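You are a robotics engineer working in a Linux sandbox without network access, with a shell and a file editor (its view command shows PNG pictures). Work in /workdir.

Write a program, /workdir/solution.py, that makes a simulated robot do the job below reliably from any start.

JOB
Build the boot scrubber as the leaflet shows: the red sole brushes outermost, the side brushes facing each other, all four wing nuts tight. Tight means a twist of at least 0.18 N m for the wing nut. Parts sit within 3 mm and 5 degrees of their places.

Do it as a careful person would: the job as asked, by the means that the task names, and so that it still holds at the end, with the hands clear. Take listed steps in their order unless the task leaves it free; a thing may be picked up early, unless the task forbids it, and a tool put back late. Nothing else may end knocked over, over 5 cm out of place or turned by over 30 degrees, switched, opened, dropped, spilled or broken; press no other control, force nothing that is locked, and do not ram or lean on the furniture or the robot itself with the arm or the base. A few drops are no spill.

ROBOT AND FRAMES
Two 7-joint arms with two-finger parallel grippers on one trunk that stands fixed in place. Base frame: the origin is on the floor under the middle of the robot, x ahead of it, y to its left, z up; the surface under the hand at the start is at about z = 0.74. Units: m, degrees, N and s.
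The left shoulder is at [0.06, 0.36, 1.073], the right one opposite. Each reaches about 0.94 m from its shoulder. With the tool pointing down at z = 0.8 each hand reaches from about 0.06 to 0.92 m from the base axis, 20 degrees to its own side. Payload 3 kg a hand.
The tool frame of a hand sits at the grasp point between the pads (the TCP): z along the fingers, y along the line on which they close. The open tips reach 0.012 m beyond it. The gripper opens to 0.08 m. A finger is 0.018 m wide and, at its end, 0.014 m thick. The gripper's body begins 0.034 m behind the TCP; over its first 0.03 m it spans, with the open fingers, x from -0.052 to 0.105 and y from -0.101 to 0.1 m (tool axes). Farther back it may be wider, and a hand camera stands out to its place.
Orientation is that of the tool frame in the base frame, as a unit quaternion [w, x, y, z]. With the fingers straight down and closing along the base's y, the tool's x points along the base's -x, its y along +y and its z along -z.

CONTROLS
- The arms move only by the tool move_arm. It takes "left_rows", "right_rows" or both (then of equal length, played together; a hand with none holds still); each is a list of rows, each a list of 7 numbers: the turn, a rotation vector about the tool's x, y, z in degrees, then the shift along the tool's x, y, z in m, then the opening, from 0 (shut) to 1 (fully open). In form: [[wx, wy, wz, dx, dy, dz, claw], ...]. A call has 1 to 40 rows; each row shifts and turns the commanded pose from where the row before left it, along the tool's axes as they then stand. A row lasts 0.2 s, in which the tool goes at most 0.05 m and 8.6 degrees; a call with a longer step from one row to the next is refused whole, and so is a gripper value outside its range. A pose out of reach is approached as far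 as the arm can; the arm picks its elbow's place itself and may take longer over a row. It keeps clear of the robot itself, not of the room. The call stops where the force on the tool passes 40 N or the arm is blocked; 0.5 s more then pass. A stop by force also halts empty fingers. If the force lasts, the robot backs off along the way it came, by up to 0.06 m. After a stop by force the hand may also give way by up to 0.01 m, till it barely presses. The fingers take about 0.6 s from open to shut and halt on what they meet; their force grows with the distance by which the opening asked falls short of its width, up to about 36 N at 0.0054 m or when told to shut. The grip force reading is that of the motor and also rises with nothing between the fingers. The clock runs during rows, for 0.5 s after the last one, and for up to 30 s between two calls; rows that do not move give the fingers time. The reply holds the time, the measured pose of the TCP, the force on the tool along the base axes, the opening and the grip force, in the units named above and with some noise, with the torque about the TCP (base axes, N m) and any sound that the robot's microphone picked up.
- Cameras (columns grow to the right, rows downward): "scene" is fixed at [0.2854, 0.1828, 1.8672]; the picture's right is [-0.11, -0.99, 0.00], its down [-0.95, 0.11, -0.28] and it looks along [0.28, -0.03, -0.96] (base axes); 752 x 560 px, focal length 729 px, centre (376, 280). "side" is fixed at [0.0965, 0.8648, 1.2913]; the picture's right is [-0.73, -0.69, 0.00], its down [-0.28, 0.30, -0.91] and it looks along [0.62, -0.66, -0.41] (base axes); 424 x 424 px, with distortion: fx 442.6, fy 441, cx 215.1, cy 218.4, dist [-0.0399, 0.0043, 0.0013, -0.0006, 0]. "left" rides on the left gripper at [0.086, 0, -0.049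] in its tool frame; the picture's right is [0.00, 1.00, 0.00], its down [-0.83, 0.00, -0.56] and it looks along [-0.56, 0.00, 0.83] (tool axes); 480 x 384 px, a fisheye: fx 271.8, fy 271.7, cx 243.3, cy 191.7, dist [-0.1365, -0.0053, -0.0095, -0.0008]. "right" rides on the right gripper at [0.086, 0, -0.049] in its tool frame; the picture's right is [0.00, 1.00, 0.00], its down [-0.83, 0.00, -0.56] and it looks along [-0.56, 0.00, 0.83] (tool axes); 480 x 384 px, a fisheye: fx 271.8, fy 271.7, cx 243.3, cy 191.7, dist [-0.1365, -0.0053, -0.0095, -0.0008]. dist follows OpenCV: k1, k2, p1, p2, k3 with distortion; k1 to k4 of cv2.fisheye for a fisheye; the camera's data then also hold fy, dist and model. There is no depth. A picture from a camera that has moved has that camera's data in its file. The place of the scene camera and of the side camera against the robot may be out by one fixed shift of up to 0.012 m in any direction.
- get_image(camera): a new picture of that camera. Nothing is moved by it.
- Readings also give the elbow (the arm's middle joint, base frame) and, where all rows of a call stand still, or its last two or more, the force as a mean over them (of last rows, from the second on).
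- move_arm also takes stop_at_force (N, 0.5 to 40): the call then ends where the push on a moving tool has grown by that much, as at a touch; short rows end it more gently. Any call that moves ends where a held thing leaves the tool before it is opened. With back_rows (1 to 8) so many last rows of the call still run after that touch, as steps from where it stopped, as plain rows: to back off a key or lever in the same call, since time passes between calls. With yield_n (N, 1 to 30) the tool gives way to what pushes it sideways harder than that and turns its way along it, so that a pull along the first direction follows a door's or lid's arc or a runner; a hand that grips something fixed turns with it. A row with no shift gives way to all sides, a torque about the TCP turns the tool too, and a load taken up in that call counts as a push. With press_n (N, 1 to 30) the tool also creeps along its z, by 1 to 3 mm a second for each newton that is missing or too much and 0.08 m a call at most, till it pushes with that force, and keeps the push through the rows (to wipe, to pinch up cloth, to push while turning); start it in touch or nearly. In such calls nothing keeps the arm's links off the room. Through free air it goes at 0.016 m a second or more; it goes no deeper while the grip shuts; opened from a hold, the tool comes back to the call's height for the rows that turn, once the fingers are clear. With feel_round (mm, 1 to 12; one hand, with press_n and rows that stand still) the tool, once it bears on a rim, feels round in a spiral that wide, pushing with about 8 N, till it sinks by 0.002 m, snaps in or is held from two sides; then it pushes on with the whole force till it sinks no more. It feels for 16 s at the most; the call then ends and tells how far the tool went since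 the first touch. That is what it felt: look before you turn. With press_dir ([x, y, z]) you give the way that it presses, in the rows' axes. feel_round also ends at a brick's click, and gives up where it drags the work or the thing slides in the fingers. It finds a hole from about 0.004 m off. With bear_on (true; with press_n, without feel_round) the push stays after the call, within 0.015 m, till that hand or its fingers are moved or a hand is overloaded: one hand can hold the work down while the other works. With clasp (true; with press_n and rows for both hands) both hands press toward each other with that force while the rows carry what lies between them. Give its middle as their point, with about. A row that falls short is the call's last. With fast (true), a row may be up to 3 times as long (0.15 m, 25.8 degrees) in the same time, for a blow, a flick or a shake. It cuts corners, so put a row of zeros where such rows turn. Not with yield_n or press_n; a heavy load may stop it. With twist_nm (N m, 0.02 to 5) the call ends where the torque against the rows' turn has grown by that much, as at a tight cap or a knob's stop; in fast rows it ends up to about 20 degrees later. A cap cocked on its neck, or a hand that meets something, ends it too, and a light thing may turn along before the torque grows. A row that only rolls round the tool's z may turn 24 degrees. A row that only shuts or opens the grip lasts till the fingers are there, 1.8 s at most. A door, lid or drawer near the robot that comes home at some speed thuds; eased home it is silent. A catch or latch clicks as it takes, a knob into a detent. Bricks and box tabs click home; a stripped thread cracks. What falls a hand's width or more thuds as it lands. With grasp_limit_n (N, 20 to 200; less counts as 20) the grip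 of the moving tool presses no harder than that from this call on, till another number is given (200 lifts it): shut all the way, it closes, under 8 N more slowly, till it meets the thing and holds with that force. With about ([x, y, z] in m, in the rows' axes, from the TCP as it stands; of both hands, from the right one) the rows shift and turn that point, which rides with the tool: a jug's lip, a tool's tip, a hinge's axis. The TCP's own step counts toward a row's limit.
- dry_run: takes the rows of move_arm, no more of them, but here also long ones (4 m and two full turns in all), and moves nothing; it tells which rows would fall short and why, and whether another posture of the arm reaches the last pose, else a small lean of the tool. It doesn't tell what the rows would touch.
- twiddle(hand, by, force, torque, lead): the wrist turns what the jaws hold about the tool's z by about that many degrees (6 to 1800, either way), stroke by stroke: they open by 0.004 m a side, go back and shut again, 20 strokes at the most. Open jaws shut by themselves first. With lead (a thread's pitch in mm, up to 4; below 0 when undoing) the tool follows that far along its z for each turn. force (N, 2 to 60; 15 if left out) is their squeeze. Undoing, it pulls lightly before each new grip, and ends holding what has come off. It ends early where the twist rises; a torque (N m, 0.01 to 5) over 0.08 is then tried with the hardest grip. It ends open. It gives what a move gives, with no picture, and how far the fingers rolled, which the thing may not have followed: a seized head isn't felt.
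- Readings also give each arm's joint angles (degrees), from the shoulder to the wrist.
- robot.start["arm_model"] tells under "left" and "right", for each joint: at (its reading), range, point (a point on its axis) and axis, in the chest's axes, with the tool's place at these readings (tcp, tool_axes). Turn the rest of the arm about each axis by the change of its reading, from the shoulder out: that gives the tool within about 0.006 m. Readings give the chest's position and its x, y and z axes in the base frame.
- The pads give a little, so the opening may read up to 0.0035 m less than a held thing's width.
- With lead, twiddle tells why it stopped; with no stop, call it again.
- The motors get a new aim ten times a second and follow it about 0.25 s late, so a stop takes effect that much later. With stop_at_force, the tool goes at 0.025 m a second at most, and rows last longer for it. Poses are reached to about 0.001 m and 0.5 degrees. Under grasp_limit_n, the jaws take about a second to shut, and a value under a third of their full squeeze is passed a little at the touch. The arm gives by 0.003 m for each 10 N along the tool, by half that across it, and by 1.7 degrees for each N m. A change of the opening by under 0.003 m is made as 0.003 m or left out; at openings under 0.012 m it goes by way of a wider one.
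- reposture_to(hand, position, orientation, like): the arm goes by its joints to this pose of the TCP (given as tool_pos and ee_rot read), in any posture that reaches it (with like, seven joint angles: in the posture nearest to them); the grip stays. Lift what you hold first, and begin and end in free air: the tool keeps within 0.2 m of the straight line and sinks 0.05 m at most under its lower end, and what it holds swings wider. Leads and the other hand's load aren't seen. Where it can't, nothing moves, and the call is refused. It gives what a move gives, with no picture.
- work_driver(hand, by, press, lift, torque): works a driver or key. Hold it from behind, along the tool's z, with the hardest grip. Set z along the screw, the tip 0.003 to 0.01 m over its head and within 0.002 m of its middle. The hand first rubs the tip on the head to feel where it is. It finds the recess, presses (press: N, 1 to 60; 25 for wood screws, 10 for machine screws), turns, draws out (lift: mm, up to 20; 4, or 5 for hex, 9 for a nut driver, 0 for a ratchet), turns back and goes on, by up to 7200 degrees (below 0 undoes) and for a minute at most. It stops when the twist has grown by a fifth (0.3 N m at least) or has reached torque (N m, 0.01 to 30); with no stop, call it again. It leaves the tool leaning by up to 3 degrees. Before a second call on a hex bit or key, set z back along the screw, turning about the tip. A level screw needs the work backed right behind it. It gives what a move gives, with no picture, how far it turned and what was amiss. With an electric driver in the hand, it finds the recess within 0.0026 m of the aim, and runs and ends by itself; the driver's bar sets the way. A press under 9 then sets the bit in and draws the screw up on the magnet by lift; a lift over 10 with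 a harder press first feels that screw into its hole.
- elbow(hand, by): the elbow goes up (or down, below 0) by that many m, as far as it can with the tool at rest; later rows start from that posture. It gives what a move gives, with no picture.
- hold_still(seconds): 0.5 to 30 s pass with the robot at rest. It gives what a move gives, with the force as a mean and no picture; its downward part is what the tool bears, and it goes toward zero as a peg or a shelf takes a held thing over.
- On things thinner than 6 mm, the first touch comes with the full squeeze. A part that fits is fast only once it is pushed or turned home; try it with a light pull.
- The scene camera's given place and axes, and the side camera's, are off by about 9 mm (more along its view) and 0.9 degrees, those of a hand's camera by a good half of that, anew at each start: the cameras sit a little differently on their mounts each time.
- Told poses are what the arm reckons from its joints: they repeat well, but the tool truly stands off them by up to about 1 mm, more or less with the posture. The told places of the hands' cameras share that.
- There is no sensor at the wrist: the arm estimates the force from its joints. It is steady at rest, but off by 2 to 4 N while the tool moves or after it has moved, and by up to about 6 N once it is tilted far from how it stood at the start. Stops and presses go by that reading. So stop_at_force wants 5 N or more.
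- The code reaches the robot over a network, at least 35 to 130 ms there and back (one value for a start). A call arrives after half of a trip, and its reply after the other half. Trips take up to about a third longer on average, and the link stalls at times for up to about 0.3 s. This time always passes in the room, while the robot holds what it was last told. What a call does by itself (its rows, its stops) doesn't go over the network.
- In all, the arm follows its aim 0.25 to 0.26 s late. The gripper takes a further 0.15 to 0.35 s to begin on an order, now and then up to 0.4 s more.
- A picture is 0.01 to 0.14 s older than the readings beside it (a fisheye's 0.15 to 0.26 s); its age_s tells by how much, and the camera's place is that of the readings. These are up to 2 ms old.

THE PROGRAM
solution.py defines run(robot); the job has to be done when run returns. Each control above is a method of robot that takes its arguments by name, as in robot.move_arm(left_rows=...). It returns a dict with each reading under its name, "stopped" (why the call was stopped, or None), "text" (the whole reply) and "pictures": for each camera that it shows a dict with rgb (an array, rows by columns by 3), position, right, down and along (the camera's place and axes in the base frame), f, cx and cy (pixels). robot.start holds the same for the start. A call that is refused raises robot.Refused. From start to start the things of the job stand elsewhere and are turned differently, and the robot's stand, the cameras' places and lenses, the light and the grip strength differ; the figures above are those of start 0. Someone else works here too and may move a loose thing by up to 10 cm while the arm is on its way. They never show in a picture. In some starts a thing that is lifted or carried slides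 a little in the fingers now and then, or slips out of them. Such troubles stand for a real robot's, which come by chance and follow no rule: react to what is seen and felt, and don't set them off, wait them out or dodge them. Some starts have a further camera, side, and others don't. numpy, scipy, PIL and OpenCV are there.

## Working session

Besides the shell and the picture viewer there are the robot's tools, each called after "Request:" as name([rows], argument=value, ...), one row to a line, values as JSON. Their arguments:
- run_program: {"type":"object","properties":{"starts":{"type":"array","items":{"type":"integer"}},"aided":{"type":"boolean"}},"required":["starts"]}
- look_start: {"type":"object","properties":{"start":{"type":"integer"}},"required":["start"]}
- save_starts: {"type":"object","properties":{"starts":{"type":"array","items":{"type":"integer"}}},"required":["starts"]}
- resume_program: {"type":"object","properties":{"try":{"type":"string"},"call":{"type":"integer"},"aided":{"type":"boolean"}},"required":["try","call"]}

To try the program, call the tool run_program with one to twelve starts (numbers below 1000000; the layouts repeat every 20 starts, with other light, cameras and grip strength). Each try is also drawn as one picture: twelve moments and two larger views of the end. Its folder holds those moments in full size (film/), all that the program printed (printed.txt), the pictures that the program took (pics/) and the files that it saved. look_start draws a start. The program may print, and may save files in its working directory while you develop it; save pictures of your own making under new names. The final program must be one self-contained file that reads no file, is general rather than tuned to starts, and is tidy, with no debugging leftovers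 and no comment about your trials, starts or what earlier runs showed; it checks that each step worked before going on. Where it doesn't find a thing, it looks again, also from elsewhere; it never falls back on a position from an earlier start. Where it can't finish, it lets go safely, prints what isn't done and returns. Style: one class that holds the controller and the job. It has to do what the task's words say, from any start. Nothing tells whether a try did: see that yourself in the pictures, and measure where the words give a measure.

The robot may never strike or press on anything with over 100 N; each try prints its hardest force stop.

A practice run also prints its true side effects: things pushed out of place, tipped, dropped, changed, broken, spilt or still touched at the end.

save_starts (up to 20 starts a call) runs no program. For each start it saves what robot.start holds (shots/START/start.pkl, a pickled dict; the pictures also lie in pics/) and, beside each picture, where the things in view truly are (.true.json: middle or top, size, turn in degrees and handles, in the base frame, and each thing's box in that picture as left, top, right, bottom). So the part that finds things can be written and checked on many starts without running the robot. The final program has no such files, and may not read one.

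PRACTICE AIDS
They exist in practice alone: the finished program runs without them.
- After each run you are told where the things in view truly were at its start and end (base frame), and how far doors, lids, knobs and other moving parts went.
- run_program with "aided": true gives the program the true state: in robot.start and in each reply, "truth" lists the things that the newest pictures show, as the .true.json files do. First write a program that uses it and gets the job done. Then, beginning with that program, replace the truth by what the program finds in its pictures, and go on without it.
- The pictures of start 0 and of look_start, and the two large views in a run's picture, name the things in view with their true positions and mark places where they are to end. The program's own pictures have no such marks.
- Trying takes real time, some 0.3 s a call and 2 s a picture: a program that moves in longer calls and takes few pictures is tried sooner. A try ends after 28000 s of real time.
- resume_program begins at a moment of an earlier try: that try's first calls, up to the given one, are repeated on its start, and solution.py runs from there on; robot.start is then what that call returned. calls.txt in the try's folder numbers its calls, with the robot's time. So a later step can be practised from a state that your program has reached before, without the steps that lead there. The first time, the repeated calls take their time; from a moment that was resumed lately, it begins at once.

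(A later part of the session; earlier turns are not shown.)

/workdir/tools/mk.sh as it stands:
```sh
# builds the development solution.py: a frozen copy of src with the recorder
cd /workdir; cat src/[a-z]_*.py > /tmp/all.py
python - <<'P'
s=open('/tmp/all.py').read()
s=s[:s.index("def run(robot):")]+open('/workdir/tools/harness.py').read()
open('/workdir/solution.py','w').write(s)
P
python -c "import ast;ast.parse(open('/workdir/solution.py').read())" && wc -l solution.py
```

Request:
resume_program(try="013_start6", call=155)

```text
start 6: the program ran to its end; ended at 321 s after 4 calls; force stops 0; side effects: scrub bar0 is still touched; picture: runs/014_start6/film.png
truly, at the start (base frame, m): scrubber base middle [0.684, 0.061, 0.795], turned -89.0 degrees; stiff sole brush middle [0.73, 0.39, 0.765], turned -89.0 degrees; soft sole brush middle [0.558, 0.365, 0.764], turned -51.0 degrees; soft sole brush middle [0.839, 0.435, 0.764], turned -118.0 degrees; stiff sole brush middle [0.664, 0.389, 0.765], turned -89.0 degrees; clamp bar middle [0.58, -0.179, 0.754], turned 1.0 degrees; side brush middle [0.708, -0.178, 0.767], turned 1.0 degrees; clamp bar middle [0.636, -0.179, 0.754], turned 1.0 degrees; side brush middle [0.794, -0.176, 0.767], turned 1.0 degrees; spacer middle [0.545, 0.251, 0.749], turned -82.0 degrees; spacer middle [0.715, 0.263, 0.76], turned 130.0 degrees; spacer middle [0.741, 0.193, 0.749], turned 6.0 degrees; spacer middle [0.854, 0.251, 0.749], turned -89.0 degrees; wing nut middle [0.834, -0.303, 0.756], turned 26.0 degrees; wing nut middle [0.671, -0.299, 0.756], turned -153.0 degrees; wing nut middle [0.738, -0.293, 0.756], turned 5.0 degrees
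truly, at the end (base frame, m): scrubber base middle [0.62, 0.055, 0.795], turned -89.0 degrees; stiff sole brush middle [0.689, 0.057, 0.77], turned -89.0 degrees; soft sole brush middle [0.597, 0.055, 0.77], turned -89.0 degrees; soft sole brush middle [0.644, 0.056, 0.77], turned -89.0 degrees; stiff sole brush middle [0.551, 0.055, 0.77], turned -89.0 degrees; clamp bar middle [0.619, 0.14, 0.812], turned -89.0 degrees; side brush middle [0.708, -0.178, 0.767], turned 1.0 degrees; clamp bar middle [0.636, -0.179, 0.754], turned 1.0 degrees; side brush middle [0.794, -0.176, 0.767], turned 1.0 degrees; spacer middle [0.545, 0.251, 0.749], turned -82.0 degrees; spacer middle [0.715, 0.263, 0.76], turned 130.0 degrees; spacer middle [0.741, 0.193, 0.749], turned 6.0 degrees; spacer middle [0.854, 0.251, 0.749], turned -89.0 degrees; wing nut middle [0.834, -0.303, 0.756], turned 26.0 degrees; wing nut middle [0.671, -0.299, 0.756], turned -153.0 degrees; wing nut middle [0.738, -0.293, 0.756], turned 5.0 degrees
rocked -2.2 [-0.3, -1.5, -1.6]
down -24.8 [-1.6, -0.2, 2.1]
rocked -27.0 [-0.9, 2.1, -0.7]
down -25.3 [-0.5, 1.8, -2.3]
```

```bash
cd /workdir; export OMP_NUM_THREADS=1 OPENBLAS_NUM_THREADS=1; (python tools/mock.py q 1 3 8 > /tmp/o1 2>&1 & python tools/mock.py q 17 19 > /tmp/o2 2>&1; wait; cat /tmp/o1 /tmp/o2) | cut -c1-600; bash tools/mk.sh
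```

```text
The boot scrubber is built.
1 cpu 98 sim 1315 [-200.   -0.    |yeL 2/0|yeL 12/1|reL 9/2|reL 9/2|clR 5/1|clR 7/1|spR 3/0|spL 3/0|spL 37/3*|spL 5/0|spL 38/5*|spL 3/0|SIR 1/0|SIR 5/0|wiR 5/1|wiR 46/1*|wiR 36/4*|wiR 4/1|wiR 51/3*|wiR 35/4*|wiR 4/1|ASIDE0|wiR 81/22*|wiR 37/4*|wiR 4/1
The boot scrubber is built.
3 cpu 56 sim 1260 [-40.  -0.   0.]|yeL 4/2|yeR 11/3|reL 7/1|reL 9/3|clR 5/1|ASIDE1|clR 5/1|spL 3/0|spL 3/0|spL 3/0|spL 35/5*|spL 3/0|SIR 1/0|SIR 1/0|wiR 5/1|wiR 35/4*|wiR 5/1|wiR 36/4*|wiR 4/1|ASIDE0|wiR 45/7*|wiR 4/1
The boot scrubber is built.
8 cpu 45 sim 1239 [-60. -20.   0.]|yeL 1/0|yeL 34/3*|PASS|yeR 7/1|reL 9/3|reL 7/1|clR 5/1|clR 7/1|spL 3/0|spL 5/0|spR 5/2|spR 4/0|SIR 1/0|SIR 4/2|wiR 4/1|wiR 9/1|wiR 37/4*|wiR 4/1|wiR 55/4*|wiR 35/4*|wiR 4/1
The boot scrubber is built.
17 cpu 93 sim 1217 [ 0. -0.  0.] rv|yeL 2/0|yeL 7/1|reL 7/1|reL 7/1|clR 5/1|clR 7/1|spL 3/0|spL 3/0|spL 4/1|spL 36/3*|spL 4/0|SIR 6/0|SIR 1/0|wiR 37/6*|wiR 4/1|wiR 37/6*|wiR 4/1|wiR 39/6*|wiR 4/1|ASIDE0|PUSH 1 [-0.5  -0.87  0.  ]|wiR 58/21*|wiR 4/1
The boot scrubber is built.
19 cpu 51 sim 1215 [-50.  -0.   0.]|yeL 1/0|yeL 8/2|reL 7/1|reL 9/2|clR 5/1|clR 7/1|spL 3/0|spL 3/0|spL 4/0|spL 36/3*|spL 5/0|SIR 1/0|SIR 2/0|ASIDE1|wiR 4/1|wiR 35/4*|wiR 4/1|wiR 35/4*|wiR 4/1|wiR 56/16*|wiR 4/1
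1847 solution.py
```

```bash
cd /workdir && ls src tools runs | head -100 && wc -l src/*.py && cat tools/mk.sh tools/harness.py
```

```text
runs:
002_start0
003_start2
004_start0
004_start1
004_start10
004_start8
005_start2
006_start2
007_start0
007_start1
007_start2
007_start3
007_start4
007_start5
007_start6
007_start7
007_start8
007_start9
008_start10
008_start11
008_start12
008_start13
008_start14
008_start15
008_start16
008_start17
008_start18
008_start19
009_start11
009_start12
009_start13
009_start14
009_start17
009_start19
010_start10
010_start11
010_start12
010_start13
010_start14
010_start15
010_start17
011_start0
011_start10
011_start11
011_start3
011_start5
011_start6
011_start9
012_start0
012_start11
012_start17
012_start2
013_start1
013_start16
013_start17
013_start19
013_start3
013_start4
013_start5
013_start6
013_start7
013_start8
014_start6

src:
a_geom.py
b_models.py
c_vision.py
d_find.py
e_map.py
f_grips.py
k_motion.py
m_job.py

tools:
__pycache__
ba.py
calfit.py
calfit2.py
cam0.py
close20.py
ctl0.py
dev.py
dev_old.py
ed.py
exp10.py
find20.py
harness.py
mk.sh
mock.py
partfit.py
rec.py
reinspect.py
replan.py
shapefit.py
src_old
t1.py
t10.py
t2.py
  187 src/a_geom.py
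  101 src/b_models.py
  173 src/c_vision.py
  130 src/d_find.py
  256 src/e_map.py
  143 src/f_grips.py
  359 src/k_motion.py
  454 src/m_job.py
 1803 total
# builds the development solution.py: a frozen copy of src with the recorder
cd /workdir; cat src/[a-z]_*.py > /tmp/all.py
python - <<'P'
s=open('/tmp/all.py').read()
s=s[:s.index("def run(robot):")]+open('/workdir/tools/harness.py').read()
open('/workdir/solution.py','w').write(s)
P
python -c "import ast;ast.parse(open('/workdir/solution.py').read())" && wc -l solution.py
import sys, pickle, time; sys.path.insert(0,'/workdir/tools')
import rec
cv2.setNumThreads(1)
np.set_printoptions(precision=1,suppress=True,linewidth=200)
def show(T): return f"{T[:3,3]*1000}{Rotation.from_matrix(T[:3,:3]).as_rotvec(degrees=True)}"
def _note(self,*a): print('%.0f c%d p%d'%(self.reading['clock'],self.robot.n,self.robot.np),*[round(float(x),3) if isinstance(x,(float,np.floating)) else x for x in a],flush=True)
Scrubber.note=_note
def _state(self):
    light=lambda t:t and dict(kind=t.kind,pose=t.pose,merit=t.merit)
    with open('states.pkl','ab') as f:
        pickle.dump(dict(call=self.robot.n,pics=self.robot.np,mount=self.mount,wood=self.wood,base=light(self.base),scenery=list(map(light,self.scenery)),loose=list(map(light,self.loose)),
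            fitted=[vars(p) for p in self.fitted],held={h:light(t) for h,t in self.held.items()},seen=self.base_seen_by,shoulder=self.shoulder),f)
def _wrap(name):
    f=getattr(Scrubber,name)
    def g(self,*a,**k):
        self.robot.tag=name; _state(self); r=f(self,*a,**k)
        if name=='survey': self.note('survey',' '.join('%s%.0f'%(t.kind[:2],100*t.merit) for t in [self.base]+self.scenery+self.loose),'cpu',round(time.process_time()))
        if name=='install': self.note('======',a[0],len(self.fitted),'cpu',round(time.process_time()))
        return r
    setattr(Scrubber,name,g)
for n in ('survey','install','measure_base','inspect','pick','insert','lay_down','pass_over','tighten','fetch_base','check_hold'): _wrap(n)
def nut_truth(s,hand):
    t=s.robot.r.get_image(camera=hand).get('truth') or []; p=s.tool(hand)[:3,3]
    return [(x['centre'],x['yaw'],x['foot_top_z']) for x in t if x['name']=='wing nut' and np.linalg.norm(x['centre']-p)<.04]
def _note2(self,*a):
    if a[0]=='twiddle' and 'truth' in self.robot.start: a=(*a,nut_truth(self,min(HANDS,key=lambda h:self.aim[h][2,3])))
    _note(self,*a)
Scrubber.note=_note2
def probe(s):
    for nut in [p for p in s.fitted if p.kind==NUT][:2]:
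        hand=s.base_seen_by; start=s.stroke_start(hand,nut.place)
        tool=lambda yaw:pose((s.base.pose@nut.pose)[:3,3]+16*MM*Z)@turn(Z,yaw)@DOWN
        yaw=start+30-(start+30-heading((s.base.pose@nut.pose)[:3,0]))%180
        s.opening[hand]=.046; s.travel(hand,shift(z=.025)@tool(yaw)); s.feel_towards(hand,tool(yaw)); s.note('probe',nut_truth(s,hand))
        for k in range(1,8):
            s.set_fingers(hand,0); s.move(hand,tool(yaw-10*k)); a=s.robot.hold_still(seconds=1); s.set_fingers(hand,.046); b=s.robot.hold_still(seconds=1)
            d=a[hand+'_ft_torque'][2]-b[hand+'_ft_torque'][2]
            s.note('probe',k,d,a[hand+'_width'],nut_truth(s,hand))
            if abs(d)>.33: break
        s.rise(hand,.025); s.measure_base(hand)
    for hand in HANDS: s.park(hand)
def job(r):
    s=Scrubber(r); s.build()
    if PROBE and not s.steps_left(): probe(s)
PROBE=True
def run(robot): rec.main(job,robot)
```

Request:
run_program(starts=[1,3,6,8,17,19,9,13], aided=true)

```text
start 1: the program ran to its end; ended at 2108 s after 863 calls; force stops 0; side effects: none; picture: runs/015_start1/film.png
truly, at the start (base frame, m): scrubber base middle [0.772, -0.095, 0.795], turned 169.0 degrees; stiff sole brush middle [0.785, 0.28, 0.765], turned -95.0 degrees; soft sole brush middle [0.552, 0.174, 0.761], turned 21.0 degrees; soft sole brush middle [0.839, 0.224, 0.765], turned 94.0 degrees; stiff sole brush middle [0.712, 0.237, 0.765], turned -90.0 degrees; clamp bar middle [0.634, -0.335, 0.754], turned 0.0 degrees; side brush middle [0.762, -0.335, 0.767], turned 0.0 degrees; clamp bar middle [0.69, -0.335, 0.754], turned 0.0 degrees; side brush middle [0.848, -0.335, 0.767], turned 0.0 degrees; spacer middle [0.576, 0.091, 0.751], turned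 -129.0 degrees; spacer middle [0.666, 0.082, 0.76], turned -110.0 degrees; spacer middle [0.808, 0.044, 0.749], turned -170.0 degrees; spacer middle [0.899, 0.17, 0.749], turned 84.0 degrees; wing nut middle [0.669, -0.516, 0.747], turned 110.0 degrees; wing nut middle [0.717, -0.47, 0.758], turned -90.0 degrees; wing nut middle [0.762, -0.468, 0.756], turned 110.0 degrees
truly, at the end (base frame, m): scrubber base middle [0.573, -0.092, 0.795], turned 169.0 degrees; stiff sole brush middle [0.586, -0.024, 0.77], turned -11.0 degrees; soft sole brush middle [0.569, -0.115, 0.77], turned -11.0 degrees; soft sole brush middle [0.577, -0.07, 0.77], turned 169.0 degrees; stiff sole brush middle [0.559, -0.16, 0.77], turned -11.0 degrees; clamp bar middle [0.491, -0.077, 0.773], turned -11.0 degrees; side brush middle [0.504, -0.078, 0.818], turned -11.0 degrees; clamp bar middle [0.657, -0.109, 0.773], turned -11.0 degrees; side brush middle [0.644, -0.107, 0.818], turned 169.0 degrees; spacer middle [0.499, -0.03, 0.789], turned -148.0 degrees; spacer middle [0.482, -0.121, 0.789], turned -127.0 degrees; spacer middle [0.648, -0.154, 0.789], turned 144.0 degrees; spacer middle [0.665, -0.064, 0.789], turned 37.0 degrees; wing nut middle [0.666, -0.064, 0.845], turned -167.0 degrees; wing nut middle [0.481, -0.121, 0.845], turned 4.0 degrees; wing nut middle [0.499, -0.031, 0.845], turned -78.0 degrees

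start 3: the program ran to its end; ended at 2139 s after 928 calls; force stops 0; side effects: none; picture: runs/015_start3/film.png
truly, at the start (base frame, m): scrubber base middle [0.681, 0.02, 0.795], turned -91.0 degrees; stiff sole brush middle [0.724, 0.344, 0.765], turned -89.0 degrees; soft sole brush middle [0.501, 0.259, 0.756], turned -96.0 degrees; soft sole brush middle [0.836, 0.354, 0.764], turned 46.0 degrees; stiff sole brush middle [0.658, 0.344, 0.765], turned -89.0 degrees; clamp bar middle [0.584, -0.235, 0.754], turned 0.0 degrees; side brush middle [0.697, -0.208, 0.767], turned -3.0 degrees; clamp bar middle [0.64, -0.235, 0.754], turned 0.0 degrees; side brush middle [0.798, -0.235, 0.767], turned 0.0 degrees; spacer middle [0.542, 0.27, 0.749], turned 94.0 degrees; spacer middle [0.747, 0.198, 0.76], turned 167.0 degrees; spacer middle [0.697, 0.179, 0.76], turned 58.0 degrees; spacer middle [0.812, 0.237, 0.76], turned 92.0 degrees; wing nut middle [0.601, -0.37, 0.758], turned -90.0 degrees; wing nut middle [0.654, -0.351, 0.756], turned -18.0 degrees; wing nut middle [0.735, -0.345, 0.756], turned -76.0 degrees
truly, at the end (base frame, m): scrubber base middle [0.645, 0.021, 0.795], turned -90.0 degrees; stiff sole brush middle [0.713, 0.022, 0.77], turned -90.0 degrees; soft sole brush middle [0.621, 0.021, 0.77], turned -90.0 degrees; soft sole brush middle [0.667, 0.021, 0.77], turned 90.0 degrees; stiff sole brush middle [0.576, 0.021, 0.77], turned -90.0 degrees; clamp bar middle [0.644, 0.106, 0.773], turned -90.0 degrees; side brush middle [0.645, 0.093, 0.818], turned -90.0 degrees; clamp bar middle [0.645, -0.063, 0.773], turned -90.0 degrees; side brush middle [0.644, -0.051, 0.818], turned 90.0 degrees; spacer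 middle [0.691, -0.064, 0.789], turned -20.0 degrees; spacer middle [0.598, 0.106, 0.789], turned 150.0 degrees; spacer middle [0.599, -0.064, 0.789], turned 76.0 degrees; spacer middle [0.69, 0.106, 0.789], turned 78.0 degrees; wing nut middle [0.599, 0.106, 0.845], turned -114.0 degrees; wing nut middle [0.599, -0.064, 0.845], turned 155.0 degrees; wing nut middle [0.691, 0.106, 0.845], turned -110.0 degrees

start 6: the program ran to its end; ended at 2144 s after 893 calls; force stops 0; side effects: none; picture: runs/015_start6/film.png
truly, at the start (base frame, m): scrubber base middle [0.684, 0.061, 0.795], turned -89.0 degrees; stiff sole brush middle [0.73, 0.39, 0.765], turned -89.0 degrees; soft sole brush middle [0.558, 0.365, 0.764], turned -51.0 degrees; soft sole brush middle [0.839, 0.435, 0.764], turned -118.0 degrees; stiff sole brush middle [0.664, 0.389, 0.765], turned -89.0 degrees; clamp bar middle [0.58, -0.179, 0.754], turned 1.0 degrees; side brush middle [0.708, -0.178, 0.767], turned 1.0 degrees; clamp bar middle [0.636, -0.179, 0.754], turned 1.0 degrees; side brush middle [0.794, -0.176, 0.767], turned 1.0 degrees; spacer middle [0.545, 0.251, 0.749], turned -82.0 degrees; spacer middle [0.715, 0.263, 0.76], turned 130.0 degrees; spacer middle [0.741, 0.193, 0.749], turned 6.0 degrees; spacer middle [0.854, 0.251, 0.749], turned -89.0 degrees; wing nut middle [0.834, -0.303, 0.756], turned 26.0 degrees; wing nut middle [0.671, -0.299, 0.756], turned -153.0 degrees; wing nut middle [0.738, -0.293, 0.756], turned 5.0 degrees
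truly, at the end (base frame, m): scrubber base middle [0.604, 0.063, 0.795], turned -89.0 degrees; stiff sole brush middle [0.536, 0.062, 0.77], turned -89.0 degrees; soft sole brush middle [0.581, 0.063, 0.77], turned -89.0 degrees; soft sole brush middle [0.627, 0.063, 0.77], turned 91.0 degrees; stiff sole brush middle [0.673, 0.064, 0.77], turned -89.0 degrees; clamp bar middle [0.603, 0.148, 0.773], turned -89.0 degrees; side brush middle [0.603, 0.135, 0.818], turned -89.0 degrees; clamp bar middle [0.605, -0.022, 0.773], turned -89.0 degrees; side brush middle [0.606, -0.009, 0.818], turned 91.0 degrees; spacer middle [0.651, -0.021, 0.789], turned 6.0 degrees; spacer middle [0.558, 0.147, 0.789], turned 104.0 degrees; spacer middle [0.65, 0.149, 0.788], turned 8.0 degrees; spacer middle [0.559, -0.022, 0.789], turned -168.0 degrees; wing nut middle [0.652, -0.022, 0.845], turned -39.0 degrees; wing nut middle [0.56, -0.023, 0.845], turned -180.0 degrees; wing nut middle [0.649, 0.148, 0.845], turned 180.0 degrees

start 8: the program ran to its end; ended at 2104 s after 859 calls; force stops 0; side effects: none; picture: runs/015_start8/film.png
truly, at the start (base frame, m): scrubber base middle [0.675, -0.035, 0.795], turned -90.0 degrees; stiff sole brush middle [0.737, 0.343, 0.765], turned 93.0 degrees; soft sole brush middle [0.516, 0.165, 0.753], turned -89.0 degrees; soft sole brush middle [0.827, 0.348, 0.765], turned 110.0 degrees; stiff sole brush middle [0.662, 0.287, 0.765], turned -90.0 degrees; clamp bar middle [0.584, -0.285, 0.754], turned 0.0 degrees; side brush middle [0.712, -0.285, 0.767], turned 0.0 degrees; clamp bar middle [0.64, -0.285, 0.754], turned 0.0 degrees; side brush middle [0.851, -0.317, 0.766], turned -112.0 degrees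; spacer middle [0.491, 0.142, 0.751], turned 90.0 degrees; spacer middle [0.629, 0.159, 0.76], turned -180.0 degrees; spacer middle [0.664, 0.106, 0.751], turned -123.0 degrees; spacer middle [0.827, 0.216, 0.76], turned -49.0 degrees; wing nut middle [0.854, -0.45, 0.747], turned 8.0 degrees; wing nut middle [0.667, -0.42, 0.758], turned -90.0 degrees; wing nut middle [0.709, -0.419, 0.756], turned -65.0 degrees
truly, at the end (base frame, m): scrubber base middle [0.617, -0.055, 0.795], turned -90.0 degrees; stiff sole brush middle [0.686, -0.054, 0.77], turned 90.0 degrees; soft sole brush middle [0.64, -0.055, 0.77], turned -90.0 degrees; soft sole brush middle [0.594, -0.054, 0.77], turned 90.0 degrees; stiff sole brush middle [0.549, -0.055, 0.77], turned -90.0 degrees; clamp bar middle [0.616, 0.03, 0.773], turned -90.0 degrees; side brush middle [0.617, 0.017, 0.818], turned -90.0 degrees; clamp bar middle [0.617, -0.14, 0.773], turned -90.0 degrees; side brush middle [0.617, -0.127, 0.818], turned 90.0 degrees; spacer middle [0.571, 0.03, 0.789], turned 87.0 degrees; spacer middle [0.663, 0.03, 0.789], turned 176.0 degrees; spacer middle [0.571, -0.14, 0.789], turned -151.0 degrees; spacer middle [0.663, -0.14, 0.789], turned -66.0 degrees; wing nut middle [0.664, -0.139, 0.845], turned -70.0 degrees; wing nut middle [0.663, 0.031, 0.845], turned -106.0 degrees; wing nut middle [0.572, -0.14, 0.845], turned -159.0 degrees

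start 17: the program ran to its end; ended at 2605 s after 1120 calls; force stops 0; side effects: none; picture: runs/015_start17/film.png
truly, at the start (base frame, m): scrubber base middle [0.625, -0.035, 0.795], turned -90.0 degrees; stiff sole brush middle [0.673, 0.271, 0.765], turned -89.0 degrees; soft sole brush middle [0.471, 0.255, 0.762], turned 45.0 degrees; soft sole brush middle [0.739, 0.272, 0.765], turned -89.0 degrees; stiff sole brush middle [0.585, 0.327, 0.765], turned -89.0 degrees; clamp bar middle [0.534, -0.285, 0.754], turned 0.0 degrees; side brush middle [0.662, -0.285, 0.767], turned 0.0 degrees; clamp bar middle [0.59, -0.285, 0.754], turned 0.0 degrees; side brush middle [0.734, -0.284, 0.767], turned -3.0 degrees; spacer middle [0.556, 0.153, 0.76], turned 173.0 degrees; spacer middle [0.685, 0.106, 0.76], turned 111.0 degrees; spacer middle [0.6, 0.126, 0.76], turned -63.0 degrees; spacer middle [0.795, 0.266, 0.749], turned -81.0 degrees; wing nut middle [0.584, -0.445, 0.756], turned 144.0 degrees; wing nut middle [0.634, -0.423, 0.756], turned 157.0 degrees; wing nut middle [0.69, -0.405, 0.756], turned 110.0 degrees
truly, at the end (base frame, m): scrubber base middle [0.625, -0.037, 0.795], turned -90.0 degrees; stiff sole brush middle [0.555, -0.037, 0.77], turned -90.0 degrees; soft sole brush middle [0.601, -0.037, 0.77], turned -90.0 degrees; soft sole brush middle [0.647, -0.036, 0.77], turned -90.0 degrees; stiff sole brush middle [0.693, -0.036, 0.77], turned -90.0 degrees; clamp bar middle [0.625, 0.048, 0.773], turned -90.0 degrees; side brush middle [0.625, -0.109, 0.818], turned 90.0 degrees; clamp bar middle [0.625, -0.122, 0.773], turned -90.0 degrees; side brush middle [0.625, 0.035, 0.818], turned -90.0 degrees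; spacer middle [0.578, 0.047, 0.789], turned 167.0 degrees; spacer middle [0.579, -0.121, 0.789], turned 149.0 degrees; spacer middle [0.67, 0.048, 0.788], turned -34.0 degrees; spacer middle [0.671, -0.121, 0.788], turned -70.0 degrees; wing nut middle [0.579, 0.048, 0.845], turned -58.0 degrees; wing nut middle [0.671, 0.048, 0.845], turned 177.0 degrees; wing nut middle [0.579, -0.122, 0.845], turned -93.0 degrees

start 19: the program ran to its end; ended at 2711 s after 1211 calls; force stops 0; side effects: none; picture: runs/015_start19/film.png
truly, at the start (base frame, m): scrubber base middle [0.671, -0.051, 0.795], turned -91.0 degrees; stiff sole brush middle [0.728, 0.287, 0.765], turned -90.0 degrees; soft sole brush middle [0.494, 0.187, 0.756], turned -91.0 degrees; soft sole brush middle [0.793, 0.332, 0.765], turned 78.0 degrees; stiff sole brush middle [0.662, 0.287, 0.765], turned -90.0 degrees; clamp bar middle [0.584, -0.285, 0.754], turned 0.0 degrees; side brush middle [0.712, -0.285, 0.767], turned 0.0 degrees; clamp bar middle [0.64, -0.285, 0.754], turned 0.0 degrees; side brush middle [0.798, -0.285, 0.767], turned 0.0 degrees; spacer middle [0.612, 0.281, 0.76], turned -67.0 degrees; spacer middle [0.63, 0.156, 0.76], turned 59.0 degrees; spacer middle [0.65, 0.096, 0.749], turned 3.0 degrees; spacer middle [0.794, 0.147, 0.76], turned -90.0 degrees; wing nut middle [0.601, -0.42, 0.758], turned -90.0 degrees; wing nut middle [0.638, -0.409, 0.756], turned 37.0 degrees; wing nut middle [0.76, -0.409, 0.756], turned -137.0 degrees
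truly, at the end (base frame, m): scrubber base middle [0.618, -0.054, 0.795], turned -92.0 degrees; stiff sole brush middle [0.548, -0.052, 0.77], turned -92.0 degrees; soft sole brush middle [0.595, -0.053, 0.77], turned -91.0 degrees; soft sole brush middle [0.641, -0.054, 0.77], turned 89.0 degrees; stiff sole brush middle [0.686, -0.055, 0.77], turned -92.0 degrees; clamp bar middle [0.62, 0.031, 0.773], turned -92.0 degrees; side brush middle [0.62, 0.018, 0.818], turned -92.0 degrees; clamp bar middle [0.615, -0.138, 0.773], turned -92.0 degrees; side brush middle [0.616, -0.126, 0.818], turned 89.0 degrees; spacer middle [0.574, 0.032, 0.789], turned -86.0 degrees; spacer middle [0.569, -0.137, 0.789], turned 30.0 degrees; spacer middle [0.661, -0.14, 0.788], turned 92.0 degrees; spacer middle [0.666, 0.029, 0.788], turned -102.0 degrees; wing nut middle [0.574, 0.032, 0.845], turned -81.0 degrees; wing nut middle [0.57, -0.138, 0.845], turned 108.0 degrees; wing nut middle [0.666, 0.03, 0.845], turned 179.0 degrees

start 9: the program ran to its end; ended at 2085 s after 998 calls; force stops 0; side effects: none; picture: runs/015_start9/film.png
truly, at the start (base frame, m): scrubber base middle [0.704, 0.057, 0.795], turned 0.0 degrees; stiff sole brush middle [0.728, 0.387, 0.765], turned -90.0 degrees; soft sole brush middle [0.577, 0.278, 0.765], turned -95.0 degrees; soft sole brush middle [0.794, 0.387, 0.765], turned -90.0 degrees; stiff sole brush middle [0.667, 0.368, 0.765], turned -97.0 degrees; clamp bar middle [0.584, -0.185, 0.754], turned 0.0 degrees; side brush middle [0.712, -0.185, 0.767], turned 0.0 degrees; clamp bar middle [0.64, -0.185, 0.754], turned 0.0 degrees; side brush middle [0.798, -0.185, 0.767], turned 0.0 degrees;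 spacer middle [0.528, 0.452, 0.751], turned -32.0 degrees; spacer middle [0.693, 0.225, 0.76], turned -10.0 degrees; spacer middle [0.728, 0.247, 0.76], turned -90.0 degrees; spacer middle [0.788, 0.229, 0.76], turned 152.0 degrees; wing nut middle [0.601, -0.32, 0.758], turned -90.0 degrees; wing nut middle [0.675, -0.313, 0.756], turned -121.0 degrees; wing nut middle [0.733, -0.32, 0.758], turned -90.0 degrees
truly, at the end (base frame, m): scrubber base middle [0.604, 0.052, 0.795], turned 1.0 degrees; stiff sole brush middle [0.605, -0.017, 0.77], turned 1.0 degrees; soft sole brush middle [0.604, 0.029, 0.77], turned 1.0 degrees; soft sole brush middle [0.603, 0.074, 0.77], turned 1.0 degrees; stiff sole brush middle [0.601, 0.121, 0.77], turned 1.0 degrees; clamp bar middle [0.519, 0.05, 0.773], turned 2.0 degrees; side brush middle [0.532, 0.051, 0.818], turned 1.0 degrees; clamp bar middle [0.689, 0.055, 0.773], turned 2.0 degrees; side brush middle [0.676, 0.053, 0.818], turned -179.0 degrees; spacer middle [0.687, 0.101, 0.789], turned -73.0 degrees; spacer middle [0.689, 0.008, 0.789], turned -22.0 degrees; spacer middle [0.517, 0.096, 0.789], turned -102.0 degrees; spacer middle [0.52, 0.004, 0.789], turned 130.0 degrees; wing nut middle [0.69, 0.008, 0.845], turned -161.0 degrees; wing nut middle [0.687, 0.1, 0.845], turned 97.0 degrees; wing nut middle [0.517, 0.096, 0.845], turned -48.0 degrees

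start 13: the program ran to its end; ended at 1950 s after 852 calls; force stops 0; side effects: none; picture: runs/015_start13/film.png
truly, at the start (base frame, m): scrubber base middle [0.627, 0.006, 0.795], turned -94.0 degrees; stiff sole brush middle [0.678, 0.337, 0.765], turned -90.0 degrees; soft sole brush middle [0.499, 0.355, 0.764], turned 124.0 degrees; soft sole brush middle [0.752, 0.389, 0.765], turned 93.0 degrees; stiff sole brush middle [0.612, 0.337, 0.765], turned -90.0 degrees; clamp bar middle [0.534, -0.235, 0.754], turned 0.0 degrees; side brush middle [0.662, -0.235, 0.767], turned 0.0 degrees; clamp bar middle [0.59, -0.235, 0.754], turned 0.0 degrees; side brush middle [0.748, -0.235, 0.767], turned 0.0 degrees; spacer middle [0.554, 0.242, 0.76], turned -7.0 degrees; spacer middle [0.57, 0.156, 0.751], turned -32.0 degrees; spacer middle [0.696, 0.17, 0.76], turned -165.0 degrees; spacer middle [0.766, 0.19, 0.76], turned -146.0 degrees; wing nut middle [0.798, -0.151, 0.747], turned -95.0 degrees; wing nut middle [0.617, -0.37, 0.758], turned -90.0 degrees; wing nut middle [0.683, -0.37, 0.758], turned -90.0 degrees
truly, at the end (base frame, m): scrubber base middle [0.625, 0.003, 0.795], turned -93.0 degrees; stiff sole brush middle [0.693, -0.001, 0.77], turned -93.0 degrees; soft sole brush middle [0.647, 0.002, 0.77], turned 87.0 degrees; soft sole brush middle [0.602, 0.004, 0.77], turned 87.0 degrees; stiff sole brush middle [0.556, 0.006, 0.77], turned -93.0 degrees; clamp bar middle [0.629, 0.087, 0.773], turned -93.0 degrees; side brush middle [0.629, 0.074, 0.818], turned -92.0 degrees; clamp bar middle [0.62, -0.082, 0.773], turned -93.0 degrees; side brush middle [0.62, -0.069, 0.818], turned 87.0 degrees; spacer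 middle [0.674, 0.085, 0.789], turned -29.0 degrees; spacer middle [0.665, -0.085, 0.789], turned -120.0 degrees; spacer middle [0.574, -0.079, 0.789], turned -147.0 degrees; spacer middle [0.583, 0.09, 0.789], turned -165.0 degrees; wing nut middle [0.666, -0.085, 0.845], turned 29.0 degrees; wing nut middle [0.675, 0.085, 0.845], turned 2.0 degrees; wing nut middle [0.583, 0.09, 0.845], turned 131.0 degrees
```

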